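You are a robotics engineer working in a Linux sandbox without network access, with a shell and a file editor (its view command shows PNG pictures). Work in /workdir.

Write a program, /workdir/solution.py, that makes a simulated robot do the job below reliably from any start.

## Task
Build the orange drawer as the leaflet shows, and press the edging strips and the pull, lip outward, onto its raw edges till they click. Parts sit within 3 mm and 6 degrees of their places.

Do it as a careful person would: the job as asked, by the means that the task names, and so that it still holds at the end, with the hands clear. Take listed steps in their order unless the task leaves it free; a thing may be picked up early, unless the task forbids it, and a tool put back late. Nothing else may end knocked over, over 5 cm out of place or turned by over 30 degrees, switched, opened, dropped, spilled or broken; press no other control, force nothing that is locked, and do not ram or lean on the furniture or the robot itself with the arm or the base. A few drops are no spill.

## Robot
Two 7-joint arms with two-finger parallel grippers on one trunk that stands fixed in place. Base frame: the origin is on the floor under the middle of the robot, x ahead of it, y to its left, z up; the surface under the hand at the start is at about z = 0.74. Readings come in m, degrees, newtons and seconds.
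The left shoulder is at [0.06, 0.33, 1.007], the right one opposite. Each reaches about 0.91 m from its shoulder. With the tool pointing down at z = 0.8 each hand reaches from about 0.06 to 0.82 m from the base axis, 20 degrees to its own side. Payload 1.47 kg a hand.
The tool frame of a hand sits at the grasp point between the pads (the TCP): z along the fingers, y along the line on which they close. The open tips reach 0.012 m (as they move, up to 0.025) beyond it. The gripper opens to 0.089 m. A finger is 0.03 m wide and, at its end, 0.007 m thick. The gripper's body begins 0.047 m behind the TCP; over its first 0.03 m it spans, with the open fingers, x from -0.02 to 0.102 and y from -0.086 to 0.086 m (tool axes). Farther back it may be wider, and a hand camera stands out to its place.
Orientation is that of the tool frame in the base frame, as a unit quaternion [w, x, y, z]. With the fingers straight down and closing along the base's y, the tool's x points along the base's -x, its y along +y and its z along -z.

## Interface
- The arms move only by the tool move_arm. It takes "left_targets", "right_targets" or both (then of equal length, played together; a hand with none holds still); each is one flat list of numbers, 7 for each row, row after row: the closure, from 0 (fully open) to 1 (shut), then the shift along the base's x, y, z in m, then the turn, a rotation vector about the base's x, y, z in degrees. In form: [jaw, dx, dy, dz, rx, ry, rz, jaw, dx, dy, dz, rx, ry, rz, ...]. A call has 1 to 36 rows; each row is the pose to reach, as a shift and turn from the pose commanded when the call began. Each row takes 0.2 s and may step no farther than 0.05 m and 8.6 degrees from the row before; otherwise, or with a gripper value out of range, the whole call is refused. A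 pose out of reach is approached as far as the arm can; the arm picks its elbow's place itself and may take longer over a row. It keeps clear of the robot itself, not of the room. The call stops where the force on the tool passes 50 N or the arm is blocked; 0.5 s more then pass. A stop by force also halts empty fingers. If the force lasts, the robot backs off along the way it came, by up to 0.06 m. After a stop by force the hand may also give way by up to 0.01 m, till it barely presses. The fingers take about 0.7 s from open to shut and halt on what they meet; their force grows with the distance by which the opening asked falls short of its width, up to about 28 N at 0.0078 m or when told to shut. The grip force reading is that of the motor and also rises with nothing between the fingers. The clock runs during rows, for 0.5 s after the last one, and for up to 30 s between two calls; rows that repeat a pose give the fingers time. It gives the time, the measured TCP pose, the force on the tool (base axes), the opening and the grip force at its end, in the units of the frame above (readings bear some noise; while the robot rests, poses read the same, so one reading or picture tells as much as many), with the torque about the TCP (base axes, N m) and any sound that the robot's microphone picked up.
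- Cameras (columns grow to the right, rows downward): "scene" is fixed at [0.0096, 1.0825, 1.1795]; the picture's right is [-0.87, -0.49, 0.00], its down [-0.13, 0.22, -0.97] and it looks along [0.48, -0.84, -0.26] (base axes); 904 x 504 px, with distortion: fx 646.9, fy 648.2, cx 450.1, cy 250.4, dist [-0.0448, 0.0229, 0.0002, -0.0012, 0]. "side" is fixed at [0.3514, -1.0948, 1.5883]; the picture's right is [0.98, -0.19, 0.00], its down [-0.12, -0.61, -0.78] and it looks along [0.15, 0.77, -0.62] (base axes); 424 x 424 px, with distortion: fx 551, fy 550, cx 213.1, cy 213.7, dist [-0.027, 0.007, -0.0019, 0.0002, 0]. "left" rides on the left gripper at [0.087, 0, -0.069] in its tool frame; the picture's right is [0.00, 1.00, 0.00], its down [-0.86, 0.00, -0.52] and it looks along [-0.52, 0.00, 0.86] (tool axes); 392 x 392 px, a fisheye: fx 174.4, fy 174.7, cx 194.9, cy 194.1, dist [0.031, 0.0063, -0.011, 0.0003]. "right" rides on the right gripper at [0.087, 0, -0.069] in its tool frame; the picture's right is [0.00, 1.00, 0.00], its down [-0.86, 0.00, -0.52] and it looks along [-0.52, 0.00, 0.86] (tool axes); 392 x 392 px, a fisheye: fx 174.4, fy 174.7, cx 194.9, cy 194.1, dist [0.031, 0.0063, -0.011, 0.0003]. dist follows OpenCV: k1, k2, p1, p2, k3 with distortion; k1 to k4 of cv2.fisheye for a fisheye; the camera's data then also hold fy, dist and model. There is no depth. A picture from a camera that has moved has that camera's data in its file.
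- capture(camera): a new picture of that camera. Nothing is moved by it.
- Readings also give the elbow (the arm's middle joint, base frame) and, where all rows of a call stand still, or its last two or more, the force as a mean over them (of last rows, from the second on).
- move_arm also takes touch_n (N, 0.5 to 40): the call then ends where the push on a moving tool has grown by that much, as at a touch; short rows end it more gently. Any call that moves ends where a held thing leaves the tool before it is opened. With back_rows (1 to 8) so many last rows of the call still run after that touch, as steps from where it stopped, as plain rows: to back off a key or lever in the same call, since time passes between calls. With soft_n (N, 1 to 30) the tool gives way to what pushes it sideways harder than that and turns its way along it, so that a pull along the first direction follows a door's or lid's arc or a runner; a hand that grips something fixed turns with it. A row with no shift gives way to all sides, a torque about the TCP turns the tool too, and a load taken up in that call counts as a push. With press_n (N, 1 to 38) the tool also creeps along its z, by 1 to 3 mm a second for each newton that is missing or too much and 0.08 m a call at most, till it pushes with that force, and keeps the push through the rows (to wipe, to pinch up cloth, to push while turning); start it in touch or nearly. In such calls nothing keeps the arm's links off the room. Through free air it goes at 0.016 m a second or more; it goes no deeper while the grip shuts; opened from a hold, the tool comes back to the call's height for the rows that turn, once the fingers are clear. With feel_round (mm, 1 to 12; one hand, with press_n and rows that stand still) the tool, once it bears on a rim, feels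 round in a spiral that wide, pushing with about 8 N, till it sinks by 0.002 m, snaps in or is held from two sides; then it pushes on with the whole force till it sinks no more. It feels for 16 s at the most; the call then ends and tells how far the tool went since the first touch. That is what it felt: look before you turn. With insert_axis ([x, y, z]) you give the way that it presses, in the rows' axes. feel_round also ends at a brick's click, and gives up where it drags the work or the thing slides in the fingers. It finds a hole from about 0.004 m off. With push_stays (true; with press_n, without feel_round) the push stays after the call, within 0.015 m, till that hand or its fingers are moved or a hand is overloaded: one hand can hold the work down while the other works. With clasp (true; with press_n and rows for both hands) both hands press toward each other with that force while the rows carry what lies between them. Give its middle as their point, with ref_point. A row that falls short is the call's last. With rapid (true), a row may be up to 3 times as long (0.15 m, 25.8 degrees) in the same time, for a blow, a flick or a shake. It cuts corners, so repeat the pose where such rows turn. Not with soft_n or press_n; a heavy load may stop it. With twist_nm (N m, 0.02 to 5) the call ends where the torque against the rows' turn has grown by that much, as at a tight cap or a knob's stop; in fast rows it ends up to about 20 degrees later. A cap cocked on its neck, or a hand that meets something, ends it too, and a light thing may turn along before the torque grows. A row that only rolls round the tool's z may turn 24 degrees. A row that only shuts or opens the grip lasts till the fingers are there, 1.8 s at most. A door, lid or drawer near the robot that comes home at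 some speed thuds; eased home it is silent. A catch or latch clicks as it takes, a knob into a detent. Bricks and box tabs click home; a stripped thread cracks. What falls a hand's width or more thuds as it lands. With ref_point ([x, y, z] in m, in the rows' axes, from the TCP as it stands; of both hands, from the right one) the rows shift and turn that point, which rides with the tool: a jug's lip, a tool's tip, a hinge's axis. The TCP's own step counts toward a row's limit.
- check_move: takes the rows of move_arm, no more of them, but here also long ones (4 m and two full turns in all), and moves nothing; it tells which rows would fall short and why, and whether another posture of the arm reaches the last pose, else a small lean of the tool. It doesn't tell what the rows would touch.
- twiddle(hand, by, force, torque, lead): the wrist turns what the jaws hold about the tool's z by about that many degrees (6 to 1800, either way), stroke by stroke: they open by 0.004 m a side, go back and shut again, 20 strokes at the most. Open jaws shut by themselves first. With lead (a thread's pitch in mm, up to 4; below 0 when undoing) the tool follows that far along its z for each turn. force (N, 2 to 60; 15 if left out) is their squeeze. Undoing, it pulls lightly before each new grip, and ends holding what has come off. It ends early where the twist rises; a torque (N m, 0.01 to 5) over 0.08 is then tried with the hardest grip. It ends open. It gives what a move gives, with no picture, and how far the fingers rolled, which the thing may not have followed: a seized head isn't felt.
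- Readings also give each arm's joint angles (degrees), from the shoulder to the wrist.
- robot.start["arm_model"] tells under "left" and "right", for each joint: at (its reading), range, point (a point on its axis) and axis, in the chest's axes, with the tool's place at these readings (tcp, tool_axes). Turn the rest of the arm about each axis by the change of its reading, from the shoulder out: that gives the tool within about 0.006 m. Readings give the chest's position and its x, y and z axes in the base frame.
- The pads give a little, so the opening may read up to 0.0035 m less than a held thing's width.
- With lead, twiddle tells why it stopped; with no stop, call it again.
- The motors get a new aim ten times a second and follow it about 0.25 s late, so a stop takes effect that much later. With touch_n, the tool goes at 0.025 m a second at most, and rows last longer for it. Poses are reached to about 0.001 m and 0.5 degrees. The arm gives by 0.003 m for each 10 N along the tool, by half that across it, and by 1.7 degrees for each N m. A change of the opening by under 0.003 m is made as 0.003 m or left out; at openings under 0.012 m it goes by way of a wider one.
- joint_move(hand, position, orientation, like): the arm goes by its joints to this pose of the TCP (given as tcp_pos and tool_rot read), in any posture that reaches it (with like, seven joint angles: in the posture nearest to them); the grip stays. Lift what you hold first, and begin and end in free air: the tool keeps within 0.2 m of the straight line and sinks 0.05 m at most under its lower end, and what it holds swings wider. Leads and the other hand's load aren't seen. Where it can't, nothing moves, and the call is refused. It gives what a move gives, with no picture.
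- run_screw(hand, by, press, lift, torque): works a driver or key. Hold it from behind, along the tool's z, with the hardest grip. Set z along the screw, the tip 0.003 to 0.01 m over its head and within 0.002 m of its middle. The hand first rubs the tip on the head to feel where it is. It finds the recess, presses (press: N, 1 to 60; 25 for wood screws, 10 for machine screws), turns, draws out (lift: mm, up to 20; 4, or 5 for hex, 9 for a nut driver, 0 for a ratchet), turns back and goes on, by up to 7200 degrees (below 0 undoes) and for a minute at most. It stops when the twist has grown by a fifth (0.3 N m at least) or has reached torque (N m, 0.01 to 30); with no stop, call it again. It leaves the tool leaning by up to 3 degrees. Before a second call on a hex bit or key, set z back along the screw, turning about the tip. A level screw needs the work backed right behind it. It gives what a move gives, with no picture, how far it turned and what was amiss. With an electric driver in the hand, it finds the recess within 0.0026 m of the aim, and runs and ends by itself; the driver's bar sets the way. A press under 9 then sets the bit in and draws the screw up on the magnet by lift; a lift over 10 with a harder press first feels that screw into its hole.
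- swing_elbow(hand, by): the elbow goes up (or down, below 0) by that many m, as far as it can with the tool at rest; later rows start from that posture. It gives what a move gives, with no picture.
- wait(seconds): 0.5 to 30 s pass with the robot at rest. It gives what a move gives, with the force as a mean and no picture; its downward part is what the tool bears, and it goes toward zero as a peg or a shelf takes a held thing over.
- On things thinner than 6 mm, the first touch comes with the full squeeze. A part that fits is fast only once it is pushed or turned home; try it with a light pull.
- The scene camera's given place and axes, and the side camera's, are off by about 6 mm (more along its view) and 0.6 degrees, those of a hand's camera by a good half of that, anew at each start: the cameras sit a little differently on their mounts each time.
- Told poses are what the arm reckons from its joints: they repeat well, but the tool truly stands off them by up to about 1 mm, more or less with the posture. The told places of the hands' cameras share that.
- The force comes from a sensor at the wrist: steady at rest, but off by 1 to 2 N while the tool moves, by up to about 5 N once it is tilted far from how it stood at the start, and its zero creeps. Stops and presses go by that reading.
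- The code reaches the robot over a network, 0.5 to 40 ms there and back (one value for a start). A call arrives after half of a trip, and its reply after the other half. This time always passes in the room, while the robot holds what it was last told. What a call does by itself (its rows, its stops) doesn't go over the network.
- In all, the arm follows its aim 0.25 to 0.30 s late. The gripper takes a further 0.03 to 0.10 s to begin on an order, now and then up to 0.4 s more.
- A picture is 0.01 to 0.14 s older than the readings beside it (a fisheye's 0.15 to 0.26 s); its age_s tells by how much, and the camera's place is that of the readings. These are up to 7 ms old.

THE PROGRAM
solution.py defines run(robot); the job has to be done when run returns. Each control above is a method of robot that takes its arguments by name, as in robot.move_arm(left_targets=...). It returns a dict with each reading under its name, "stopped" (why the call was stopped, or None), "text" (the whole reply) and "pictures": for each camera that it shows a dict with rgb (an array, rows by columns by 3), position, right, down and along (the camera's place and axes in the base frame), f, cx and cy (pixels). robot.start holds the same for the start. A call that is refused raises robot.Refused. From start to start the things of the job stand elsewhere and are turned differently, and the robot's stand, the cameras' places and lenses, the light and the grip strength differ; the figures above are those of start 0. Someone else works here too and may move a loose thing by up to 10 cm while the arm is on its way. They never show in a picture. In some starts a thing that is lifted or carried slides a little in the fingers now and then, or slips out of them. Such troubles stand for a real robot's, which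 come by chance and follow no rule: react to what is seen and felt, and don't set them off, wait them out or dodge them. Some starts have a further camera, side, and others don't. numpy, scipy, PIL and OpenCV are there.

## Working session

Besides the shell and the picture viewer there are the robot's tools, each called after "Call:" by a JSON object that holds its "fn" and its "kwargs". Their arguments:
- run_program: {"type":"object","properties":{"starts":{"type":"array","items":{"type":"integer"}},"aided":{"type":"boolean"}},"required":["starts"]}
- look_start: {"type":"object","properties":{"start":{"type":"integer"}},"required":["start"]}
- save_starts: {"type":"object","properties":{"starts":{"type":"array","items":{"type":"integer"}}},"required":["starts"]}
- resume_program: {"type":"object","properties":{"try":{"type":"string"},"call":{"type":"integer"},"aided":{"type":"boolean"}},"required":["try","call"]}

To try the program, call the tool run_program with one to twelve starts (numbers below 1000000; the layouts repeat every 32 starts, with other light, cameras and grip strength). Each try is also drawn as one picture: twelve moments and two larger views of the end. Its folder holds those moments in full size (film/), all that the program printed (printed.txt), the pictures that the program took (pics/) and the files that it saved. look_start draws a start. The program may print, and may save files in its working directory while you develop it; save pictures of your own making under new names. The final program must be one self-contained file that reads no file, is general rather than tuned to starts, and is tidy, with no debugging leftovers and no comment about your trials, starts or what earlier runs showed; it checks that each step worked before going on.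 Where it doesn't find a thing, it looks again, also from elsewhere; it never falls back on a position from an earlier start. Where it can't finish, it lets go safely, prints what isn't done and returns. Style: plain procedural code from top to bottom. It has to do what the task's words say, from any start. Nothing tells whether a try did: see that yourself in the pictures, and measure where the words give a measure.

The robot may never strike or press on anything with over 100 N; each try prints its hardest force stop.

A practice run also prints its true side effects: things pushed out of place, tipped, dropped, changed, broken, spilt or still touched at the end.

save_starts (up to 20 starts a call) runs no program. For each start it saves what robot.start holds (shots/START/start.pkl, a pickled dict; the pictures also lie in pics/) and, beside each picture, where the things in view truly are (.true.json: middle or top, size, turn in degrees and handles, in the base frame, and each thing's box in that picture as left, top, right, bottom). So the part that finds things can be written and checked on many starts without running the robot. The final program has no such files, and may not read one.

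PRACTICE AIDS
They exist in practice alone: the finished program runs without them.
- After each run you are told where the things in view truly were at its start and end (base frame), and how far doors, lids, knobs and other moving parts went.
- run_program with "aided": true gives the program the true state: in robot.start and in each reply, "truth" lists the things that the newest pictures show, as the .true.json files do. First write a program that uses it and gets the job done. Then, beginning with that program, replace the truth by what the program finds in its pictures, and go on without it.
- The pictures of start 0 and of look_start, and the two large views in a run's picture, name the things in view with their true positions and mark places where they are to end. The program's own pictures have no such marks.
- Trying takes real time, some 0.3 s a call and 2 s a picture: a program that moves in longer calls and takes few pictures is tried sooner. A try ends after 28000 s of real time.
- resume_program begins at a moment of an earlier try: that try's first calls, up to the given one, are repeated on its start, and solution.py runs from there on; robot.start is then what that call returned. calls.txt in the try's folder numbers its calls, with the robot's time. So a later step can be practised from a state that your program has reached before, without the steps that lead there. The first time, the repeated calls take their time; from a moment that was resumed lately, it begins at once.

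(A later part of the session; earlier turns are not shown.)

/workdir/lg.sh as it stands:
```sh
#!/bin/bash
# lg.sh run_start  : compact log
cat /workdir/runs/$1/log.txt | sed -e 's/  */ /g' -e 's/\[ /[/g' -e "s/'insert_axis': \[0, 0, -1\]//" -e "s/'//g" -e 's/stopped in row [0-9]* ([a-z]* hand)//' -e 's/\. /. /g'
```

Call:
{"fn": "run_program", "kwargs": {"starts": [39,42,36,32,43,47,26,60,31,19,24,3], "aided": true}}

```text
start 39: the program ran to its end; ended at 380 s after 238 calls; force stops 0; side effects: none; picture: runs/013_start39/film.png
truly, at the start (base frame, m): drawer bottom middle [0.498, 0.011, 0.753], turned -6.0 degrees; orange drawer front middle [0.681, 0.242, 0.769], turned -82.0 degrees; long drawer back middle [0.525, 0.265, 0.771], turned -90.0 degrees; slotted drawer side middle [0.47, 0.265, 0.771], turned -90.0 degrees; slotted drawer side middle [0.415, 0.265, 0.771], turned -90.0 degrees; long divider middle [0.599, -0.315, 0.765], turned -90.0 degrees; long divider middle [0.638, -0.315, 0.765], turned -90.0 degrees; short divider middle [0.482, -0.315, 0.765], turned -90.0 degrees; short divider middle [0.521, -0.315, 0.765], turned -90.0 degrees; short divider middle [0.56, -0.315, 0.765], turned -90.0 degrees; short edging strip middle [0.322, -0.349, 0.748], turned -95.0 degrees; short edging strip middle [0.404, -0.315, 0.761], turned -90.0 degrees; long edging strip middle [0.443, -0.315, 0.761], turned -90.0 degrees; edge pull strip middle [0.333, 0.261, 0.752], turned 98.0 degrees
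truly, at the end (base frame, m): drawer bottom middle [0.498, 0.011, 0.753], turned -6.0 degrees; orange drawer front middle [0.681, 0.242, 0.769], turned -82.0 degrees; long drawer back middle [0.495, 0.265, 0.785], turned -90.0 degrees; slotted drawer side middle [0.47, 0.265, 0.771], turned -90.0 degrees; slotted drawer side middle [0.415, 0.265, 0.771], turned -90.0 degrees; long divider middle [0.599, -0.315, 0.765], turned -90.0 degrees; long divider middle [0.638, -0.315, 0.765], turned -90.0 degrees; short divider middle [0.482, -0.315, 0.765], turned -90.0 degrees; short divider middle [0.521, -0.315, 0.765], turned -90.0 degrees; short divider middle [0.56, -0.315, 0.765], turned -90.0 degrees; short edging strip middle [0.322, -0.349, 0.748], turned -95.0 degrees; short edging strip middle [0.404, -0.315, 0.761], turned -90.0 degrees; long edging strip middle [0.443, -0.315, 0.761], turned -90.0 degrees; edge pull strip middle [0.333, 0.261, 0.752], turned 98.0 degrees
Trouble: the back slipped out of the fingers
Trouble: the fingers did not get round the back
Trouble: the fingers did not get round the back
Trouble: the fingers did not get round the back
Trouble: the fingers did not get round the back
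Trouble: the fingers did not get round the back
Not done: back, side, side, front, long divider, long divider, short divider, short divider, short divider, long strip, short strip, short strip, pull

start 42: the program ran to its end; ended at 1503 s after 694 calls; force stops 0; side effects: none; picture: runs/013_start42/film.png
truly, at the start (base frame, m): drawer bottom middle [0.704, 0.102, 0.753], turned -89.0 degrees; orange drawer front middle [0.852, 0.494, 0.769], turned 134.0 degrees; long drawer back middle [0.675, 0.415, 0.771], turned -90.0 degrees; slotted drawer side middle [0.783, 0.306, 0.765], turned -23.0 degrees; slotted drawer side middle [0.565, 0.415, 0.771], turned -90.0 degrees; long divider middle [0.749, -0.165, 0.765], turned -90.0 degrees; long divider middle [0.788, -0.165, 0.765], turned -90.0 degrees; short divider middle [0.632, -0.165, 0.765], turned -90.0 degrees; short divider middle [0.671, -0.165, 0.765], turned -90.0 degrees; short divider middle [0.71, -0.165, 0.765], turned -90.0 degrees; short edging strip middle [0.515, -0.165, 0.761], turned -90.0 degrees; short edging strip middle [0.47, -0.125, 0.747], turned -84.0 degrees; long edging strip middle [0.593, -0.165, 0.761], turned -90.0 degrees; edge pull strip middle [0.509, 0.415, 0.761], turned -90.0 degrees
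truly, at the end (base frame, m): drawer bottom middle [0.476, 0.109, 0.753], turned -111.0 degrees; orange drawer front middle [0.402, 0.137, 0.785], turned -111.0 degrees; long drawer back middle [0.548, 0.08, 0.781], turned 69.0 degrees; slotted drawer side middle [0.44, 0.017, 0.781], turned -21.0 degrees; slotted drawer side middle [0.511, 0.2, 0.781], turned 159.0 degrees; long divider middle [0.497, 0.1, 0.775], turned -111.0 degrees; long divider middle [0.454, 0.117, 0.775], turned -111.0 degrees; short divider middle [0.476, 0.109, 0.775], turned 159.0 degrees; short divider middle [0.492, 0.152, 0.775], turned 159.0 degrees; short divider middle [0.459, 0.065, 0.775], turned 159.0 degrees; short edging strip middle [0.515, -0.165, 0.761], turned -90.0 degrees; short edging strip middle [0.47, -0.125, 0.747], turned -84.0 degrees; long edging strip middle [0.548, 0.08, 0.808], turned 69.0 degrees; edge pull strip middle [0.509, 0.415, 0.761], turned -90.0 degrees
Trouble: the drawer did not come along
Trouble: the long strip does not sit in its place
Trouble: the long strip does not sit in its place
Trouble: the long strip does not sit in its place
Trouble: the long strip does not sit in its place
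Trouble: the long strip does not sit in its place
Trouble: the long strip does not sit in its place
Not done: long strip, short strip, short strip, pull

start 36: the program ran to its end; ended at 900 s after 536 calls; force stops 0; side effects: none; picture: runs/013_start36/film.png
truly, at the start (base frame, m): drawer bottom middle [0.533, -0.101, 0.753], turned -99.0 degrees; orange drawer front middle [0.63, 0.215, 0.775], turned -90.0 degrees; long drawer back middle [0.575, 0.215, 0.771], turned -90.0 degrees; slotted drawer side middle [0.375, 0.308, 0.765], turned -101.0 degrees; slotted drawer side middle [0.681, -0.024, 0.765], turned 97.0 degrees; long divider middle [0.649, -0.365, 0.765], turned -90.0 degrees; long divider middle [0.688, -0.365, 0.765], turned -90.0 degrees; short divider middle [0.532, -0.365, 0.765], turned -90.0 degrees; short divider middle [0.571, -0.365, 0.765], turned -90.0 degrees; short divider middle [0.61, -0.365, 0.765], turned -90.0 degrees; short edging strip middle [0.415, -0.365, 0.761], turned -90.0 degrees; short edging strip middle [0.365, -0.331, 0.747], turned 103.0 degrees; long edging strip middle [0.493, -0.365, 0.761], turned -90.0 degrees; edge pull strip middle [0.375, 0.072, 0.746], turned -90.0 degrees; leaflet middle [0.83, 0.033, 0.873], turned -95.0 degrees
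truly, at the end (base frame, m): drawer bottom middle [0.529, -0.1, 0.753], turned -98.0 degrees; orange drawer front middle [0.451, -0.089, 0.785], turned -98.0 degrees; long drawer back middle [0.606, -0.11, 0.781], turned -98.0 degrees; slotted drawer side middle [0.516, -0.197, 0.781], turned -8.0 degrees; slotted drawer side middle [0.542, -0.002, 0.781], turned 172.0 degrees; long divider middle [0.552, -0.102, 0.775], turned 82.0 degrees; long divider middle [0.506, -0.096, 0.775], turned 82.0 degrees; short divider middle [0.529, -0.099, 0.775], turned -8.0 degrees; short divider middle [0.535, -0.054, 0.775], turned -8.0 degrees; short divider middle [0.523, -0.145, 0.775], turned -8.0 degrees; short edging strip middle [0.516, -0.197, 0.808], turned -8.0 degrees; short edging strip middle [0.542, -0.002, 0.808], turned 172.0 degrees; long edging strip middle [0.606, -0.11, 0.808], turned 82.0 degrees; edge pull strip middle [0.444, -0.088, 0.816], turned -98.0 degrees
Trouble: the fingers did not get round the short strip
The drawer is built.

start 32: the program ran to its end; ended at 505 s after 310 calls; force stops 0; side effects: none; picture: runs/013_start32/film.png
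truly, at the start (base frame, m): drawer bottom middle [0.646, -0.079, 0.753], turned 9.0 degrees; orange drawer front middle [0.793, 0.227, 0.769], turned -87.0 degrees; long drawer back middle [0.735, 0.193, 0.765], turned -91.0 degrees; slotted drawer side middle [0.493, 0.071, 0.765], turned -5.0 degrees; slotted drawer side middle [0.515, 0.265, 0.771], turned -90.0 degrees; long divider middle [0.699, -0.315, 0.765], turned -90.0 degrees; long divider middle [0.738, -0.315, 0.765], turned -90.0 degrees; short divider middle [0.582, -0.315, 0.765], turned -90.0 degrees; short divider middle [0.621, -0.315, 0.765], turned -90.0 degrees; short divider middle [0.66, -0.315, 0.765], turned -90.0 degrees; short edging strip middle [0.437, -0.383, 0.746], turned 114.0 degrees; short edging strip middle [0.504, -0.315, 0.761], turned -90.0 degrees; long edging strip middle [0.543, -0.315, 0.761], turned -90.0 degrees; edge pull strip middle [0.459, 0.265, 0.761], turned -90.0 degrees
truly, at the end (base frame, m): drawer bottom middle [0.522, -0.07, 0.753], turned 6.0 degrees; orange drawer front middle [0.793, 0.227, 0.769], turned -87.0 degrees; long drawer back middle [0.513, 0.008, 0.781], turned 6.0 degrees; slotted drawer side middle [0.424, -0.08, 0.781], turned -84.0 degrees; slotted drawer side middle [0.515, 0.265, 0.771], turned -90.0 degrees; long divider middle [0.699, -0.315, 0.765], turned -90.0 degrees; long divider middle [0.738, -0.315, 0.765], turned -90.0 degrees; short divider middle [0.582, -0.315, 0.765], turned -90.0 degrees; short divider middle [0.621, -0.315, 0.765], turned -90.0 degrees; short divider middle [0.66, -0.315, 0.765], turned -90.0 degrees; short edging strip middle [0.437, -0.383, 0.746], turned 114.0 degrees; short edging strip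 middle [0.504, -0.315, 0.761], turned -90.0 degrees; long edging strip middle [0.543, -0.315, 0.761], turned -90.0 degrees; edge pull strip middle [0.459, 0.265, 0.761], turned -90.0 degrees
Trouble: the side does not sit in its place
Trouble: the side does not sit in its place
Trouble: the side is no longer where it was seen
Trouble: the side is no longer where it was seen
Trouble: the side is no longer where it was seen
Trouble: the side is no longer where it was seen
Not done: side, side, front, long divider, long divider, short divider, short divider, short divider, long strip, short strip, short strip, pull

start 43: the program ran to its end; ended at 927 s after 554 calls; force stops 0; side effects: none; picture: runs/013_start43/film.png
truly, at the start (base frame, m): drawer bottom middle [0.684, 0.0, 0.753], turned -82.0 degrees; orange drawer front middle [0.786, 0.288, 0.769], turned -98.0 degrees; long drawer back middle [0.675, 0.315, 0.771], turned -90.0 degrees; slotted drawer side middle [0.505, 0.006, 0.765], turned 134.0 degrees; slotted drawer side middle [0.457, 0.35, 0.765], turned 96.0 degrees; long divider middle [0.749, -0.265, 0.765], turned -90.0 degrees; long divider middle [0.788, -0.265, 0.765], turned -90.0 degrees; short divider middle [0.632, -0.265, 0.765], turned -90.0 degrees; short divider middle [0.671, -0.265, 0.765], turned -90.0 degrees; short divider middle [0.71, -0.265, 0.765], turned -90.0 degrees; short edging strip middle [0.515, -0.265, 0.761], turned -90.0 degrees; short edging strip middle [0.554, -0.265, 0.761], turned -90.0 degrees; long edging strip middle [0.593, -0.265, 0.761], turned -90.0 degrees; edge pull strip middle [0.509, 0.315, 0.761], turned -90.0 degrees
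truly, at the end (base frame, m): drawer bottom middle [0.574, 0.004, 0.753], turned -80.0 degrees; orange drawer front middle [0.496, -0.01, 0.785], turned 100.0 degrees; long drawer back middle [0.651, 0.017, 0.781], turned -80.0 degrees; slotted drawer side middle [0.558, 0.1, 0.781], turned -170.0 degrees; slotted drawer side middle [0.591, -0.093, 0.781], turned 10.0 degrees; long divider middle [0.597, 0.008, 0.775], turned -80.0 degrees; long divider middle [0.551, 0.0, 0.775], turned -80.0 degrees; short divider middle [0.574, 0.004, 0.775], turned -170.0 degrees; short divider middle [0.566, 0.049, 0.775], turned -170.0 degrees; short divider middle [0.582, -0.041, 0.775], turned -170.0 degrees; short edging strip middle [0.591, -0.093, 0.808], turned -170.0 degrees; short edging strip middle [0.558, 0.1, 0.808], turned -170.0 degrees; long edging strip middle [0.651, 0.017, 0.808], turned -80.0 degrees; edge pull strip middle [0.49, -0.011, 0.816], turned -80.0 degrees
The drawer is built.

start 47: the program ran to its end; ended at 844 s after 505 calls; force stops 0; side effects: none; picture: runs/013_start47/film.png
truly, at the start (base frame, m): drawer bottom middle [0.588, 0.006, 0.753], turned 179.0 degrees; orange drawer front middle [0.58, 0.315, 0.775], turned -90.0 degrees; long drawer back middle [0.441, 0.151, 0.765], turned 12.0 degrees; slotted drawer side middle [0.69, 0.232, 0.765], turned -121.0 degrees; slotted drawer side middle [0.415, 0.311, 0.771], turned -90.0 degrees; long divider middle [0.599, -0.265, 0.765], turned -90.0 degrees; long divider middle [0.638, -0.265, 0.765], turned -90.0 degrees; short divider middle [0.482, -0.265, 0.765], turned -90.0 degrees; short divider middle [0.521, -0.265, 0.765], turned -90.0 degrees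; short divider middle [0.56, -0.265, 0.765], turned -90.0 degrees; short edging strip middle [0.365, -0.265, 0.761], turned -90.0 degrees; short edging strip middle [0.404, -0.265, 0.761], turned -90.0 degrees; long edging strip middle [0.409, -0.157, 0.747], turned -173.0 degrees; edge pull strip middle [0.359, 0.315, 0.761], turned -90.0 degrees
truly, at the end (base frame, m): drawer bottom middle [0.562, 0.01, 0.753], turned 177.0 degrees; orange drawer front middle [0.565, 0.089, 0.785], turned -3.0 degrees; long drawer back middle [0.558, -0.068, 0.781], turned -2.0 degrees; slotted drawer side middle [0.66, 0.006, 0.781], turned 87.0 degrees; slotted drawer side middle [0.464, 0.014, 0.781], turned -93.0 degrees; long divider middle [0.562, -0.014, 0.775], turned 177.0 degrees; long divider middle [0.564, 0.033, 0.775], turned 177.0 degrees; short divider middle [0.516, 0.012, 0.775], turned -93.0 degrees; short divider middle [0.608, 0.008, 0.775], turned -92.0 degrees; short divider middle [0.562, 0.01, 0.775], turned -93.0 degrees; short edging strip middle [0.464, 0.014, 0.808], turned -93.0 degrees; short edging strip middle [0.66, 0.006, 0.808], turned -92.0 degrees; long edging strip middle [0.558, -0.068, 0.808], turned 177.0 degrees; edge pull strip middle [0.566, 0.096, 0.816], turned 178.0 degrees
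Not done: back

start 26: the program ran to its end; ended at 1243 s after 756 calls; force stops 0; side effects: none; picture: runs/013_start26/film.png
truly, at the start (base frame, m): drawer bottom middle [0.688, 0.109, 0.753], turned 78.0 degrees; orange drawer front middle [0.68, 0.415, 0.775], turned -90.0 degrees; long drawer back middle [0.625, 0.415, 0.771], turned -90.0 degrees; slotted drawer side middle [0.752, 0.378, 0.765], turned -115.0 degrees; slotted drawer side middle [0.412, 0.398, 0.765], turned 95.0 degrees; long divider middle [0.699, -0.165, 0.765], turned -90.0 degrees; long divider middle [0.738, -0.165, 0.765], turned -90.0 degrees; short divider middle [0.582, -0.165, 0.765], turned -90.0 degrees; short divider middle [0.621, -0.165, 0.765], turned -90.0 degrees; short divider middle [0.66, -0.165, 0.765], turned -90.0 degrees; short edging strip middle [0.442, -0.012, 0.747], turned 100.0 degrees; short edging strip middle [0.412, -0.235, 0.747], turned 85.0 degrees; long edging strip middle [0.543, -0.165, 0.761], turned -90.0 degrees; edge pull strip middle [0.459, 0.415, 0.761], turned -90.0 degrees
truly, at the end (base frame, m): drawer bottom middle [0.472, 0.109, 0.753], turned 76.0 degrees; orange drawer front middle [0.549, 0.09, 0.785], turned 76.0 degrees; long drawer back middle [0.397, 0.129, 0.781], turned 76.0 degrees; slotted drawer side middle [0.496, 0.204, 0.781], turned 166.0 degrees; slotted drawer side middle [0.448, 0.014, 0.781], turned -14.0 degrees; long divider middle [0.449, 0.115, 0.775], turned -104.0 degrees; long divider middle [0.495, 0.103, 0.775], turned -104.0 degrees; short divider middle [0.472, 0.109, 0.775], turned 166.0 degrees; short divider middle [0.461, 0.064, 0.775], turned 166.0 degrees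; short divider middle [0.484, 0.154, 0.775], turned 166.0 degrees; short edging strip middle [0.448, 0.014, 0.808], turned -14.0 degrees; short edging strip middle [0.496, 0.204, 0.808], turned -14.0 degrees; long edging strip middle [0.397, 0.129, 0.808], turned -104.0 degrees; edge pull strip middle [0.555, 0.088, 0.816], turned 76.0 degrees
Trouble: the pull has not clicked
Trouble: the pull has not clicked
Trouble: the pull has not clicked
The drawer is built.

start 60: the program ran to its end; ended at 688 s after 395 calls; force stops 0; side effects: none; picture: runs/013_start60/film.png
truly, at the start (base frame, m): drawer bottom middle [0.622, -0.006, 0.753], turned 92.0 degrees; orange drawer front middle [0.767, 0.418, 0.769], turned -27.0 degrees; long drawer back middle [0.779, -0.045, 0.765], turned -69.0 degrees; slotted drawer side middle [0.652, 0.188, 0.765], turned -101.0 degrees; slotted drawer side middle [0.547, 0.171, 0.765], turned -160.0 degrees; long divider middle [0.749, -0.265, 0.765], turned -90.0 degrees; long divider middle [0.788, -0.265, 0.765], turned -90.0 degrees; short divider middle [0.632, -0.265, 0.765], turned -90.0 degrees; short divider middle [0.671, -0.265, 0.765], turned -90.0 degrees; short divider middle [0.71, -0.265, 0.765], turned -90.0 degrees; short edging strip middle [0.464, -0.254, 0.747], turned 96.0 degrees; short edging strip middle [0.554, -0.265, 0.761], turned -90.0 degrees; long edging strip middle [0.593, -0.265, 0.761], turned -90.0 degrees; edge pull strip middle [0.508, 0.414, 0.757], turned -89.0 degrees
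truly, at the end (base frame, m): drawer bottom middle [0.566, 0.0, 0.753], turned 92.0 degrees; orange drawer front middle [0.645, 0.002, 0.785], turned -88.0 degrees; long drawer back middle [0.488, -0.003, 0.781], turned -88.0 degrees; slotted drawer side middle [0.563, 0.098, 0.781], turned -178.0 degrees; slotted drawer side middle [0.569, -0.098, 0.781], turned 2.0 degrees; long divider middle [0.543, 0.0, 0.775], turned -88.0 degrees; long divider middle [0.788, -0.265, 0.765], turned -90.0 degrees; short divider middle [0.632, -0.265, 0.765], turned -90.0 degrees; short divider middle [0.671, -0.265, 0.765], turned -90.0 degrees; short divider middle [0.71, -0.265, 0.765], turned -90.0 degrees; short edging strip middle [0.464, -0.254, 0.747], turned 96.0 degrees; short edging strip middle [0.554, -0.265, 0.761], turned -90.0 degrees; long edging strip middle [0.593, -0.265, 0.761], turned -90.0 degrees; edge pull strip middle [0.508, 0.414, 0.757], turned -89.0 degrees
Trouble: the long divider slipped out of the fingers
Trouble: the fingers did not get round the long divider
Trouble: the long divider is no longer where it was seen
Trouble: the long divider is no longer where it was seen
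Trouble: the long divider is no longer where it was seen
Trouble: the long divider is no longer where it was seen
Not done: long divider, long divider, short divider, short divider, short divider, long strip, short strip, short strip, pull

start 31: the program ran to its end; ended at 973 s after 531 calls; force stops 0; side effects: none; picture: runs/013_start31/film.png
truly, at the start (base frame, m): drawer bottom middle [0.672, 0.086, 0.753], turned -86.0 degrees; orange drawer front middle [0.839, 0.219, 0.769], turned 95.0 degrees; long drawer back middle [0.675, 0.365, 0.771], turned -90.0 degrees; slotted drawer side middle [0.62, 0.365, 0.771], turned -90.0 degrees; slotted drawer side middle [0.875, 0.422, 0.765], turned 90.0 degrees; long divider middle [0.749, -0.215, 0.765], turned -90.0 degrees; long divider middle [0.788, -0.215, 0.765], turned -90.0 degrees; short divider middle [0.632, -0.215, 0.765], turned -90.0 degrees; short divider middle [0.671, -0.215, 0.765], turned -90.0 degrees; short divider middle [0.71, -0.215, 0.765], turned -90.0 degrees; short edging strip middle [0.515, -0.215, 0.761], turned -90.0 degrees; short edging strip middle [0.51, -0.067, 0.747], turned -56.0 degrees; long edging strip middle [0.593, -0.215, 0.761], turned -90.0 degrees; edge pull strip middle [0.509, 0.365, 0.761], turned -90.0 degrees
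truly, at the end (base frame, m): drawer bottom middle [0.525, 0.088, 0.753], turned -87.0 degrees; orange drawer front middle [0.446, 0.085, 0.785], turned 93.0 degrees; long drawer back middle [0.603, 0.092, 0.781], turned 93.0 degrees; slotted drawer side middle [0.52, 0.186, 0.781], turned -177.0 degrees; slotted drawer side middle [0.53, -0.01, 0.781], turned 3.0 degrees; long divider middle [0.548, 0.09, 0.775], turned -87.0 degrees; long divider middle [0.501, 0.088, 0.775], turned -87.0 degrees; short divider middle [0.525, 0.089, 0.775], turned -177.0 degrees; short divider middle [0.523, 0.135, 0.775], turned -177.0 degrees; short divider middle [0.527, 0.043, 0.775], turned -177.0 degrees; short edging strip middle [0.53, -0.01, 0.808], turned -177.0 degrees; short edging strip middle [0.52, 0.186, 0.808], turned 3.0 degrees; long edging strip middle [0.603, 0.092, 0.808], turned -87.0 degrees; edge pull strip middle [0.44, 0.084, 0.816], turned -87.0 degrees
The drawer is built.

start 19: the program ran to its end; ended at 979 s after 560 calls; force stops 1, the hardest at 50 N; side effects: none; picture: runs/013_start19/film.png
truly, at the start (base frame, m): drawer bottom middle [0.622, -0.061, 0.753], turned -83.0 degrees; orange drawer front middle [0.777, 0.093, 0.769], turned 106.0 degrees; long drawer back middle [0.512, 0.098, 0.765], turned 174.0 degrees; slotted drawer side middle [0.462, -0.053, 0.765], turned 62.0 degrees; slotted drawer side middle [0.515, 0.265, 0.771], turned -90.0 degrees; long divider middle [0.699, -0.315, 0.765], turned -90.0 degrees; long divider middle [0.738, -0.315, 0.765], turned -90.0 degrees; short divider middle [0.582, -0.315, 0.765], turned -90.0 degrees; short divider middle [0.621, -0.315, 0.765],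 turned -90.0 degrees; short divider middle [0.66, -0.315, 0.765], turned -90.0 degrees; short edging strip middle [0.434, -0.406, 0.747], turned 121.0 degrees; short edging strip middle [0.504, -0.315, 0.761], turned -90.0 degrees; long edging strip middle [0.543, -0.315, 0.761], turned -90.0 degrees; edge pull strip middle [0.459, 0.265, 0.761], turned -90.0 degrees
truly, at the end (base frame, m): drawer bottom middle [0.516, -0.054, 0.753], turned -80.0 degrees; orange drawer front middle [0.438, -0.068, 0.785], turned 100.0 degrees; long drawer back middle [0.593, -0.04, 0.781], turned 100.0 degrees; slotted drawer side middle [0.499, 0.042, 0.781], turned -170.0 degrees; slotted drawer side middle [0.534, -0.151, 0.781], turned 10.0 degrees; long divider middle [0.539, -0.05, 0.775], turned 100.0 degrees; long divider middle [0.493, -0.058, 0.775], turned -80.0 degrees; short divider middle [0.516, -0.054, 0.775], turned -170.0 degrees; short divider middle [0.507, -0.009, 0.775], turned -170.0 degrees; short divider middle [0.66, -0.315, 0.765], turned -90.0 degrees; short edging strip middle [0.434, -0.406, 0.747], turned 121.0 degrees; short edging strip middle [0.504, -0.315, 0.761], turned -90.0 degrees; long edging strip middle [0.543, -0.315, 0.761], turned -90.0 degrees; edge pull strip middle [0.459, 0.265, 0.761], turned -90.0 degrees
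Trouble: the long divider slipped out of the fingers
Trouble: the short divider does not sit in its place
Trouble: the short divider is no longer where it was seen
Trouble: the short divider is no longer where it was seen
Trouble: the short divider is no longer where it was seen
Trouble: the fingers did not get round the short divider
Trouble: the short divider is no longer where it was seen
Not done: short divider, short divider, long strip, short strip, short strip, pull

start 24: the program ran to its end; ended at 1318 s after 756 calls; force stops 0; side effects: none; picture: runs/013_start24/film.png
truly, at the start (base frame, m): drawer bottom middle [0.625, -0.019, 0.753], turned 11.0 degrees; orange drawer front middle [0.828, 0.357, 0.769], turned 114.0 degrees; long drawer back middle [0.675, 0.315, 0.771], turned -90.0 degrees; slotted drawer side middle [0.62, 0.315, 0.771], turned -90.0 degrees; slotted drawer side middle [0.565, 0.315, 0.771], turned -90.0 degrees; long divider middle [0.749, -0.265, 0.765], turned -90.0 degrees; long divider middle [0.788, -0.265, 0.765], turned -90.0 degrees; short divider middle [0.632, -0.265, 0.765], turned -90.0 degrees; short divider middle [0.671, -0.265, 0.765], turned -90.0 degrees; short divider middle [0.71, -0.265, 0.765], turned -90.0 degrees; short edging strip middle [0.515, -0.265, 0.761], turned -90.0 degrees; short edging strip middle [0.554, -0.265, 0.761], turned -90.0 degrees; long edging strip middle [0.593, -0.265, 0.761], turned -90.0 degrees; edge pull strip middle [0.509, 0.315, 0.761], turned -90.0 degrees
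truly, at the end (base frame, m): drawer bottom middle [0.572, -0.015, 0.753], turned 11.0 degrees; orange drawer front middle [0.587, -0.093, 0.785], turned -169.0 degrees; long drawer back middle [0.557, 0.061, 0.781], turned 11.0 degrees; slotted drawer side middle [0.669, 0.004, 0.781], turned 101.0 degrees; slotted drawer side middle [0.476, -0.034, 0.781], turned -79.0 degrees; long divider middle [0.567, 0.007, 0.775], turned -169.0 degrees; long divider middle [0.576, -0.039, 0.775], turned -169.0 degrees; short divider middle [0.572, -0.016, 0.775], turned -79.0 degrees; short divider middle [0.527, -0.024, 0.775], turned -79.0 degrees; short divider middle [0.617, -0.007, 0.775], turned -79.0 degrees; short edging strip middle [0.669, 0.004, 0.808], turned -79.0 degrees; short edging strip middle [0.476, -0.034, 0.808], turned -79.0 degrees; long edging strip middle [0.557, 0.061, 0.808], turned -169.0 degrees; edge pull strip middle [0.588, -0.099, 0.816], turned 11.0 degrees
Trouble: the long divider does not sit in its place
Trouble: the long divider is no longer where it was seen
Trouble: the long divider is no longer where it was seen
Trouble: the fingers did not get round the long divider
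Trouble: the drawer is no longer where it was seen
The drawer is built.

start 3: the program ran to its end; ended at 855 s after 507 calls; force stops 0; side effects: none; picture: runs/013_start3/film.png
truly, at the start (base frame, m): drawer bottom middle [0.646, -0.009, 0.753], turned -138.0 degrees; orange drawer front middle [0.73, 0.265, 0.775], turned -90.0 degrees; long drawer back middle [0.675, 0.258, 0.771], turned -90.0 degrees; slotted drawer side middle [0.62, 0.265, 0.771], turned -90.0 degrees; slotted drawer side middle [0.565, 0.265, 0.771], turned -90.0 degrees; long divider middle [0.749, -0.315, 0.765], turned -90.0 degrees; long divider middle [0.788, -0.315, 0.765], turned -90.0 degrees; short divider middle [0.632, -0.315, 0.765], turned -90.0 degrees; short divider middle [0.671, -0.315, 0.765], turned -90.0 degrees; short divider middle [0.71, -0.315, 0.765], turned -90.0 degrees; short edging strip middle [0.449, -0.352, 0.747], turned -90.0 degrees; short edging strip middle [0.554, -0.315, 0.761], turned -90.0 degrees; long edging strip middle [0.593, -0.315, 0.761], turned -90.0 degrees; edge pull strip middle [0.509, 0.265, 0.761], turned -90.0 degrees
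truly, at the end (base frame, m): drawer bottom middle [0.547, -0.005, 0.753], turned -138.0 degrees; orange drawer front middle [0.495, 0.054, 0.785], turned 42.0 degrees; long drawer back middle [0.599, -0.064, 0.781], turned 42.0 degrees; slotted drawer side middle [0.474, -0.07, 0.781], turned -48.0 degrees; slotted drawer side middle [0.621, 0.06, 0.781], turned 132.0 degrees; long divider middle [0.564, -0.022, 0.775], turned -138.0 degrees; long divider middle [0.532, 0.013, 0.775], turned -138.0 degrees; short divider middle [0.548, -0.005, 0.775], turned 132.0 degrees; short divider middle [0.582, 0.026, 0.775], turned 132.0 degrees; short divider middle [0.513, -0.036, 0.775], turned 132.0 degrees; short edging strip middle [0.474, -0.07, 0.808], turned -48.0 degrees; short edging strip middle [0.621, 0.06, 0.808], turned 132.0 degrees; long edging strip middle [0.599, -0.064, 0.808], turned -138.0 degrees; edge pull strip middle [0.491, 0.059, 0.816], turned -138.0 degrees
The drawer is built.
```

```bash
cd /workdir; for d in runs/013*; do b=$(basename $d); echo -n "$b: "; ./lg.sh $b | grep PRESSED | sed -e 's/.*PRESSED //' -e 's/long /l/; s/short /s/; s/divider/d/; s/strip/s/; s/False//; s/True/*/' | sed -E 's/([0-9]\.[0-9])[0-9]/\1/g' | tr -d '\n'; echo; done
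```

```text
013_start19: back [-0.7 -0.5] side [-0.5 -0.3] side [-0.7 -0.7] front [-0.0 -0.6] ld [-0.2 -0.1] ld [-0.1 -0.3] sd [-0.0 -0.2] sd [44.1 27.1] sd [0.0 12.3] 
013_start24: back [-0.8 -0.4] side [-0.6 -0.7] side [-0.4 -0.8 ] front [-0.5 -0.5] ld [-0.5 -0.5] ld [9.8 37.5] ld [-9.7 7.1] ld [-0.3 -0.5] sd [-0.4 -0.3] sd [-0.5 -0.4] sd [-0.4 -0.4] ls [0.7 0.8 0.8] *ss [0.7 0.5 0.5] *ss [0.9 0.6 0.7] *pull [0.7 0.7 0.8] *
013_start26: back [-0.2 -0.5] side [-0.6 -0.7] side [-0.6 -0.7] front [-0.3 -0.6 ] ld [-0.2 -0.4] ld [-0.3 -0.3] sd [-0.3 -0.3] sd [-0.2 -0.3] sd [-0.4 -0.6] ls [0.6 0.7 0.7] *ss [0.5 0.7 0.5] *ss [0.9 1.0 0.6] *pull [0.5 0.9 0.6 ] pull [0.6 0.5 0.3] pull [0.6 0.6 0.6] pull [0.4 0.3 0.5] pull [0.8 0.7 0.8] pull [0.6 0.5 0.4] pull [1.0 0.6 0.9 ] *
013_start3: back [-0.4 -0.5] side [-0.1 -0.5] side [-0.3 -0.3] front [-0.1 -0.2] ld [-0.4 -0.4] ld [-0.1 -0.2] sd [-0.6 -0.7] sd [-0.4 -0.4] sd [-0.5 -0.3] ls [0.6 0.7 0.3] *ss [0.5 0.4 0.4] *ss [0.7 0.7 0.3] *pull [0.8 0.9 0.6] *
013_start31: back [-0.6 -0.5] side [-0.3 -0.6] side [-0.6 -0.5] front [-0.2 -0.2] ld [-0.8 -1. ] ld [-1.0 -1.2] sd [-0.6 -0.7] sd [-0.9 -0.6] sd [-0.5 -0.7] ls [0.2 0.4 0.3 ] *ss [0.6 0.3 0.3] *ss [0.3 0.2 0.4 ] *pull [0.8 0.8 1. ] *
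013_start32: back [-1.4 -1.2] side [21.7 -1.4] side [23.6 -1.5] side [23.9 -1.4] side [25.3 -1.2] 
013_start36: back [-0.5 -0.2] side [-0.3 -0.6] side [-0.4 -0.2] front [-0.0 -0.0] ld [-0.2 -0.4] ld [-0.4 -0.0] sd [-0.1 -0.3] sd [13.3 -0.1] sd [-0.4 -0.4] sd [-0.2 -0.1] ls [0.7 0.8 0.8] *ss [0.9 0.7 0.8] *ss [1.1 0.9 1.0] *pull [1.0 1.0 1.1] *
013_start39: 
013_start42: back [-0.9 -0.5 ] side [-0.7 -0.7] side [-0.7 -0.5] front [-0.1 -0.3] ld [1.1 0.6] ld [0.7 0.5] sd [0.7 1.1] sd [1. 1.1] sd [0.7 1.0] ls [2.5 2.9 2.1] *ls [2.2 2.9 1.9] *ls [2.4 2.7 2.1] *ls [2.1 2.8 1.9] *ls [2.1 2.4 1.9] *ls [2.0 2.6 1.9 ] *ls [2.0 2.4 1.8] *ls [2.0 2.5 1.5] *ls [2.0 2.2 1.7] *ls [2.1 2.0 1.9 ] *ls [1.9 2.2 1.6 ] *ls [1.9 2.1 1.3] *
013_start43: back [-0.8 -0.7] side [-0.5 -0.8] side [-0.8 -0.8 ] front [-0.5 -0.6] ld [-0.4 -0.0] ld [-0.5 -0.1] sd [-0.5 -0.4 ] sd [-0.5 -0.4 ] sd [-0.3 -0.4] ls [0.6 0.4 0.4] *ss [0.3 0.4 0.6] *ss [0.6 0.6 0.5] *pull [0.9 0.4 0.5] *
013_start47: back [-0.2 -0.7] side [-0.2 -0.4] side [-0.3 -0.3] front [-0.0 0.0] ld [0.4 0.1] ld [0.7 0.3] sd [0.6 0.2] sd [0.7 0.4] sd [0.3 0.1] ls [1.5 1.6 1.2 ] *ss [-0.4 -0.4 -0.5] *ss [-0.2 -0.1 -0.1 ] *pull [0.9 1.0 1. ] *
013_start60: back [-0.7 -0.7] side [-0.5 -0.4] side [-0.5 -0.6] front [-0.2 -0.3] 
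```

```bash
cd /workdir && ./lg.sh 013_start39 | sed -n '/pick left back/,$p' | cut -c1-170 | head -36
```

```text
[61 p27] pick left back 0.88 0.78 [0.64 0.38 -0.52 -0. 0.12 -0. ] roll 0 along 0 cost -0.49
[62 p27] call left {touch_n: 8} [524.4 264.1 832.1] [-0.3, 0.0, -0.2] [0.01, -0.05, -0.01] 31.8 
[63 p27] call left {touch_n: 6} [524.7 264.5 792.8] [-0.3, 0.1, 0.1] [-0.01, -0.05, 0.0] 31.8 
[64 p27] gripped 16.1 of 16.0 [-0.5 0.1 0.4] [-0.04, -0.06, -0.01]
[66 p27] call left {} [475.4 244.1 887.7] [-0.2, 0.4, 0.8] [-0.04, -0.06, -0.01] 0.0 heard: thud | : the held thing left the tool; the commanded pose is now the measured 
[66 p27] TROUBLE the back slipped out of the fingers
[73 p30] drawer [498.04 11.87 756.26 -0.17 -0.2 -5.51] [0.23 0.23 0.77 0.78 0.77 0.25 0.25 0.18 0.23 0.27 0.77 0.78]
[84 p35] found back +37/83/60(495,265,811 r0 m62) -27/47/16(648,244,863 r-6 m8) -13/34/20(322,381,773 r94 m2) -12/37/33(323,383,779 r93 m2) -12/35/21(322,381,777 r93 m3) 
[94 p40] examined back 0.86 0.67 roll -0.37 margin 75
[96 p41] pick left back 0.87 0.81 [-0.54 0.4 0.23 -0. 0. -0.22] roll 0 along 0 cost 12.01
[97 p41] call left {touch_n: 8} [495. 265.1 846.6] [-0.4, 0.7, 0.2] [-0.09, -0.07, 0.0] 31.5 
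[98 p41] call left {touch_n: 6} [495.6 265.5 820.5] [-0.6, 0.2, 1.6] [-0.05, -0.05, 0.0] 31.5 : TOUCH
[100 p41] TROUBLE the fingers did not get round the back
[107 p44] drawer [497.81 12.67 757.06 -0. -0.24 -5.23] [0.21 0.21 0.65 0.65 0.66 0.22 0.22 0.65 0.65 0.6 0.23 0.22]
[118 p49] found back +39/88/62(495,264,807 r-0 m61) -25/50/24(675,255,809 r147 m6) -14/44/0(298,399,743 r-150 m2) -10/34/30(728,4,792 r-90 m3) -8/37/11(692,15,786 r155 m2
[128 p54] examined back 0.65 0.47 roll -179.92 margin 10
[130 p55] pick left back 0.74 0.52 [-0.85 -1.52 0.24 -0. -0.13 -0.43] roll -180 along 75.0 cost 11.89
[131 p55] call left {touch_n: 8} [494.9 192.1 847.3] [-0.6, 0.1, 0.0] [-0.02, -0.09, 0.0] 31.5 
[132 p55] call left {touch_n: 6} [495.8 190.8 821.2] [-0.5, 0.3, 1.7] [-0.04, -0.12, -0.01] 31.5 : TOUCH
[134 p55] TROUBLE the fingers did not get round the back
[141 p58] drawer [497.95 11.71 755.71 -0.21 -0.02 -5.49] [0.23 0.23 0.8 0.8 0.79 0.26 0.26 0.2 0.27 0.25 0.8 0.8 ]
[152 p63] found back +38/91/78(496,265,811 r-0 m62) -26/45/52(668,253,810 r156 m26) -14/18/28(332,400,766 r90 m1) -10/28/21(726,0,796 r-92 m3) -8/32/39(465,540,760 r-138 
[162 p68] examined back 0.87 0.66 roll -0.05 margin 78
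[164 p69] pick left back 0.87 0.84 [-0.7 0.18 -0.14 -0. 0.15 -0.06] roll 0 along 18.0 cost 12.7
[165 p69] call left {touch_n: 8} [494.8 247.3 847. ] [-0.7, 0.2, -0.1] [-0.03, -0.11, 0.0] 31.5 
[166 p69] call left {touch_n: 6} [495.3 247.3 820.4] [-0.9, 0.3, 1.0] [-0.07, -0.09, 0.0] 31.8 : TOUCH
[168 p69] TROUBLE the fingers did not get round the back
[175 p72] drawer [498.27 11.68 756.37 -0.2 -0.16 -5.55] [0.24 0.24 0.8 0.81 0.81 0.25 0.25 0.2 0.27 0.25 0.81 0.81]
[186 p77] found back +40/90/69(496,264,811 r-0 m62) -29/28/46(663,253,812 r164 m12) -13/17/32(334,401,767 r90 m1) -10/22/24(729,6,776 r-93 m3) -8/33/6(649,526,803 r135 m2
[196 p82] examined back 0.88 0.66 roll -0.15 margin 78
[199 p83] pick left back 0.89 0.85 [-1.05 0.28 0.28 0.01 -0.14 0.01] roll 0 along 18.0 cost 13.0
[200 p83] call left {touch_n: 8} [495.4 283.9 846.5] [-0.7, 0.2, 0.1] [-0.03, -0.1, 0.0] 31.5 
[201 p83] call left {touch_n: 6} [496.4 283.5 821.5] [-0.3, 0.4, 1.5] [0.03, -0.13, -0.01] 31.5 : TOUCH
[203 p83] TROUBLE the fingers did not get round the back
[210 p86] drawer [498.08 11.77 756.43 -0.15 -0.25 -5.57] [0.23 0.24 0.79 0.79 0.79 0.25 0.25 0.23 0.26 0.19 0.79 0.79]
[221 p91] found back +37/91/78(495,265,810 r-0 m62) -25/37/56(667,253,819 r155 m3) -14/18/32(332,399,767 r89 m1) -10/36/27(731,2,775 r-119 m1) -9/32/3(651,526,803 r135 m2
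```

```bash
cd /workdir && ./lg.sh 013_start32 | grep -B8 -m1 'PRESSED side' | cut -c1-220; echo; ./lg.sh 013_start36 | grep -B6 'PRESSED short divider \[13' | cut -c1-220; echo;  ./lg.sh 013_start24 | grep -B12 'PRESSED long divider \[-9' | cut -c1-250; echo; ./lg.sh 013_start19 | grep -B16 -m1 'does not sit' | cut -c1-250
```

```text
[111 p37] entry True 6.52 [-0.18 -0.27 0.02]
[112 p37] call left {touch_n: 7} [433.2 -90.3 803.7] [-0.5, -0.3, 0.6] [0.16, -0.06, -0.01] 15.9 : TOUCH
[112 p37] pushed 0.52 False
[116 p38] drawer 0.84 [0.26 -0.09 0.34 -0.07]
[118 p38] call left {} [436.4 -115.2 852.1] [-0.1, -0.2, -0.4] [0.04, -0.02, -0.01] 0.0 left hand out of reach, approached as far as the arm can: row 1 (row 1: joint 1 at its end (1 is at the shoulder); short by 0.016 m 
[119 p38] call left {} [437.3 -116. 853.5] [-0.3, -0.2, -0.1] [0.03, -0.05, 0.0] 0.0 left hand out of reach, approached as far as the arm can: row 1 (row 1: joint 1 at its end (1 is at the shoulder); short by 0.008 m and
[121 p38] call left {touch_n: 4} [426.2 -48.3 829.5] [-0.3, -0.3, 0.6] [0.0, -0.08, -0.01] 0.0 : TOUCH
[122 p38] call left {press_n: 26, insert_axis: [-0.2294268492338397, 0.2371989056682584, -1]} [424.4 -48.2 829. ] [1.9, 0.6, 26.6] [0.31, -0.1, -0.01] 0.0 
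[123 p38] PRESSED side [21.74 -1.45] False

[276 p62] call right {touch_n: 7} [534.7 -52.7 814.3] [-0.1, -0.5, 0.1] [0.09, 0.03, 0.02] 6.0 : TOUCH
[276 p62] pushed 14.86 False
[280 p63] drawer 0.81 [0.48 0.23 -0.25 -0.06]
[283 p63] call right {touch_n: 4} [493.4 -47.4 831.8] [-0.2, -0.4, -0.2] [0.07, -0.03, 0.0] 0.0 : TOUCH
[286 p63] call right {touch_n: 4} [577.1 -59.4 818.4] [0.0, -0.4, 0.0] [0.07, -0.02, 0.01] 0.0 : TOUCH
[287 p63] call right {press_n: 10, insert_axis: [-0.2923134578411382, -0.15314320867927375, -1]} [576.7 -60.1 818.3] [-0.1, -0.2, 11.5] [0.12, 0.16, 0.01] 0.0 
[288 p63] PRESSED short divider [13.39 -0.12] False

[228 p57] held 0.81 0.77 [0.61 0.03 -0.76 0.03 16. 0. ]
[228 p57] drawer 0.78 [2.13 0.13 -0.62 0.02]
[228 p57] felt 24.55 [-9.78 -0.15 0.12]
[229 p57] call right {touch_n: 12} [567.4 -31.7 827.3] [-0.4, 0.1, 1.9] [0.01, 0.18, 0.0] 6.1 : TOUCH
[230 p57] call right {touch_n: 7} [566.8 -31.9 827.2] [0.3, 0.1, 0.8] [0.03, 0.04, -0.02] 6.1 : TOUCH
[230 p57] pushed 24.45 False
[234 p58] drawer 0.81 [-2.18 0.17 -0.38 0.03]
[237 p58] call right {touch_n: 4} [508.7 -43.5 828.2] [0.1, -0.4, 0.9] [0.04, 0.06, -0.02] 0.0 : TOUCH
[240 p58] call right {touch_n: 4} [620.5 -19.8 856. ] [-0.8, -0.3, 2.4] [0.01, 0.05, -0.02] 0.0 : TOUCH
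[241 p58] PRESSED long divider [9.89 37.55] False
[243 p58] call right {touch_n: 4} [509.2 -40. 808.7] [0.3, -0.3, 0.3] [0.03, 0.04, -0.02] 0.0 
[246 p58] call right {touch_n: 4} [620.3 -19.4 825.6] [0.3, -0.4, 1.1] [0.04, 0.06, -0.03] 0.0 : TOUCH
[247 p58] PRESSED long divider [-9.73 7.15] False

[390 p105] felt 8.24 [0.61 -1.55 1.89]
[391 p105] call right {touch_n: 7} [525.3 -6.8 824.4] [1.7, 0.0, 1.2] [-0.05, 0.05, 0.01] 6.1 : TOUCH
[391 p105] pushed 8.44 False
[395 p106] drawer 0.84 [-0.66 -0.32 0.01 -0.06]
[398 p106] call right {touch_n: 4} [492.1 -10.2 862.7] [1.1, -0.1, 1.5] [0.02, 0.08, 0.0] 0.0 : TOUCH
[400 p106] call right {} [530.8 -6.3 845.6] [-0.1, 0.4, -0.3] [-0.09, 0.01, 0.0] 0.0 stops so far: 1, the hardest at 50 N | : the force on the tool passed its limit at 50 N (the readings are from after the stop); the commanded pose is now the measure
[401 p106] call right {} [565.9 -3.5 847.3] [0.2, 0.0, 0.2] [-0.02, 0.04, -0.01] 0.0 stops so far: 1, the hardest at 50 N
[401 p106] PRESSED short divider [44.15 27.15] False
[402 p106] call right {} [483.9 -15.4 847.2] [0.4, 0.1, 0.1] [-0.03, 0.07, 0.0] 0.0 stops so far: 1, the hardest at 50 N
[403 p106] call right {touch_n: 4} [484. -15. 818.6] [0.5, 0.4, 0.7] [-0.06, 0.07, 0.0] 0.0 stops so far: 1, the hardest at 50 N | : TOUCH
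[404 p106] call right {press_n: 18, insert_axis: [-0.26457937230122497, -0.19722513975727612, -1]} [483.8 -14.7 818.5] [-0.4, -2.1, 20.4] [-0.12, 0.38, 0.04] 0.0 stops so far: 1, the hardest at 50 N
[405 p106] call right {} [480.7 -17.4 834.8] [0.1, 0.0, -0.2] [-0.01, 0.02, -0.01] 0.0 stops so far: 1, the hardest at 50 N
[406 p106] call right {} [566.1 -2.7 846.6] [0.1, 0.3, -0.1] [-0.07, 0.03, 0.0] 0.0 stops so far: 1, the hardest at 50 N
[407 p106] call right {touch_n: 4} [566.7 -2.7 830.7] [0.2, -0.1, 0.5] [-0.02, 0.07, 0.0] 0.0 stops so far: 1, the hardest at 50 N | : TOUCH
[408 p106] call right {} [565.7 -2.8 846.6] [0.3, 0.1, 0.3] [-0.04, 0.05, 0.0] 0.0 stops so far: 1, the hardest at 50 N
[408 p106] PRESSED short divider [0.07 12.37] False
[408 p106] TROUBLE the short divider does not sit in its place
```

```bash
cd /workdir && sed -i "s|-e \"s/'insert_axis': \\\\\[0, 0, -1\\\\\]//\"|-e \"s/'insert_axis': \\\\[[^]]*\\\\]//\"|" lg.sh && sed -i "s|-e 's/\\\\. /. /g'|-e 's/the [a-z]* tool went since the first touch//' -e 's/call //'|" lg.sh; cat lg.sh; ./lg.sh 013_start36 | sed -n '/^\[26[5-9] /,/^\[276 /p' | cut -c1-200; echo;  ./lg.sh 013_start24 | sed -n '/^\[22[0-4] /,/^\[228 /p' | cut -c1-200; echo; ./lg.sh 013_start19 | sed -n '/^\[37[7-9] /,/^\[391 /p' | cut -c1-200
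```

```text
#!/bin/bash
# lg.sh run_start  : compact log
cat /workdir/runs/$1/log.txt | sed -e 's/  */ /g' -e 's/\[ /[/g' -e "s/'insert_axis': \[[^]]*\]//" -e "s/'//g" -e 's/stopped in row [0-9]* ([a-z]* hand)//' -e 's/the [a-z]* tool went since the first touch//' -e 's/call //'
[265 p59] gripped 6.0 of 6.0 [0.6 -0.3 -0.3] [0.06, -0.04, -0.03]
[268 p60] held 0.78 0.8 [-0.48 0.34 -1.46 0.06 0.03 -0.06]
[268 p60] drawer 0.83 [1.88 1.01 -0.05 -0.18]
[269 p60] right {touch_n: 6} [536.6 -54.8 863.9] [0.0, -0.1, -0.5] [0.03, -0.01, 0.01] 6.0 
[270 p61] held 0.78 0.8 [-0.02 -0.03 -0.25 0.05 -0.16 -0.01]
[270 p61] drawer 0.82 [-0.8 -0.33 -0.67 0.13]
[272 p61] right {touch_n: 3} [536.4 -53.5 847.6] [-0.6, -0.4, -0.5] [0.04, -0.02, 0.0] 6.0 : TOUCH
[272 p61] entry False 48.79 [0.37 -0.14 -0.01]
[273 p61] right {press_n: 8, feel_round: 2, } [534.6 -52.8 814.5] [0.1, -0.1, 0.8] [0.09, 0.0, 0.02] 6.0 : [-0.002, 0.0003, -0.0317] | : it sank and bears again, or is held from two sides; the command
[274 p62] held 0.77 0.76 [0.44 -0.04 -0.06 -0.01 3.81 0.05]
[274 p62] drawer 0.83 [-0.78 -0.57 0.69 0.03]
[274 p62] felt 15.06 [-2.56 0.09 0.89]
[275 p62] right {touch_n: 12} [534.5 -52.7 814.3] [-0.6, -0.3, 0.2] [0.08, 0.05, 0.01] 6.0 : TOUCH
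[276 p62] right {touch_n: 7} [534.7 -52.7 814.3] [-0.1, -0.5, 0.1] [0.09, 0.03, 0.02] 6.0 : TOUCH

[222 p55] held 0.75 0.62 [-2.05 -0.08 2.64 0.01 -1.62 -0.02]
[222 p55] drawer 0.82 [-0.12 -0.7 -0.7 0.05]
[223 p55] right {touch_n: 6} [565.4 -32.2 865.8] [0.3, -0.2, 0.0] [0.01, 0.05, -0.03] 6.1 
[224 p56] held 0.72 0.53 [0. 0.08 -0.11 0.02 -0.11 -0.05]
[224 p56] drawer 0.83 [0.57 0.68 1.01 -0.05]
[226 p56] right {touch_n: 3} [566.7 -31.2 850.4] [0.4, -0.2, -0.2] [0.02, 0.07, -0.03] 6.1 : TOUCH
[226 p56] entry False 45.99 [2.18 -0.11 0.25]
[227 p56] right {press_n: 8, feel_round: 2, } [567.7 -30.8 827.3] [0.4, 1.3, 5.7] [0.06, 0.03, 0.06] 6.1 : [0.0012, 0.0, -0.0004]
[228 p57] held 0.81 0.77 [0.61 0.03 -0.76 0.03 16. 0. ]

[377 p101] held 0.72 0.64 [0.14 -0.03 -0.68 -0. 0.41 -0.06]
[377 p101] drawer 0.82 [0.42 0.35 0.38 0.39]
[379 p101] right {touch_n: 3} [519.8 -9. 848.1] [0.4, 0.1, -0.7] [-0.03, 0.08, -0.01] 6.1 : TOUCH
[379 p101] entry False 51.57 [5.64 0.22 0.25]
[380 p101] right {press_n: 8, feel_round: 2, } [521.7 -7.9 829.5] [0.3, 0.0, 0.3] [-0.03, 0.05, -0.01] 6.1 : [0.0019, 0.001, -0.0139] | : it sank and bears again, or is held from two sides; the comman
[381 p102] held 0.72 0.63 [-1.94 0.2 1.61 -0.01 -6.52 -0.33]
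[381 p102] drawer 0.84 [0.34 -0.17 0.06 -0.3 ]
[381 p102] felt 31.19 [9.33 -0.84 -0.66]
[382 p102] right {touch_n: 3} [522.3 -7.8 829.5] [0.5, 0.0, -0.1] [0.0, 0.09, -0.02] 6.1 : TOUCH
[382 p102] entry False 31.19 [9.92 -0.87 -0.66]
[383 p102] right {press_n: 8, feel_round: 2, } [523.4 -7.4 827.7] [1.7, -1.0, 8.7] [-0.06, -0.1, 0.01] 6.1 : [0.0003, 0.0002, -0.0014]
[384 p103] held 0.74 0.62 [-6.07 -0.04 0.78 -0. -0.92 0.17]
[384 p103] drawer 0.84 [-0.11 -1.18 0.33 -0.03]
[384 p103] felt 27.02 [6.35 -1.04 0.43]
[385 p103] right {touch_n: 3} [523.5 -7.4 827.8] [0.0, -0.3, 0.9] [-0.05, 0.0, -0.02] 6.1 : TOUCH
[385 p103] entry False 27.12 [6.47 -1.03 0.43]
[386 p103] right {press_n: 8, feel_round: 2, } [524.1 -7. 825.9] [4.4, -1.9, 9.5] [-0.08, -0.16, 0.11] 6.1 : [0.0, 0.0001, -0.0016]
[387 p104] held 0.77 0.83 [-0.46 -0.05 4.92 0.01 3.65 -0.09]
[387 p104] drawer 0.84 [0.36 -2.01 0.2 0.37]
[387 p104] felt 19.91 [5.95 -1.79 3.04]
[388 p104] right {touch_n: 3} [524.1 -6.7 826.1] [0.5, -0.2, 0.8] [-0.06, 0.05, -0.01] 6.1 : TOUCH
[388 p104] entry False 20.11 [6.02 -2.09 2.67]
[389 p104] right {press_n: 8, feel_round: 2, } [525.7 -6.8 824.2] [1.0, -2.2, 6.5] [-0.07, -0.1, -0.08] 6.1 : [0.0006, 0.0, -0.0013]
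[390 p105] held 0.71 0.68 [1.22 -0.03 10.08 -0.02 14.76 0.18]
[390 p105] drawer 0.66 [-0.28 -0.58 -0.29 0.11]
[390 p105] felt 8.24 [0.61 -1.55 1.89]
[391 p105] right {touch_n: 7} [525.3 -6.8 824.4] [1.7, 0.0, 1.2] [-0.05, 0.05, 0.01] 6.1 : TOUCH
```

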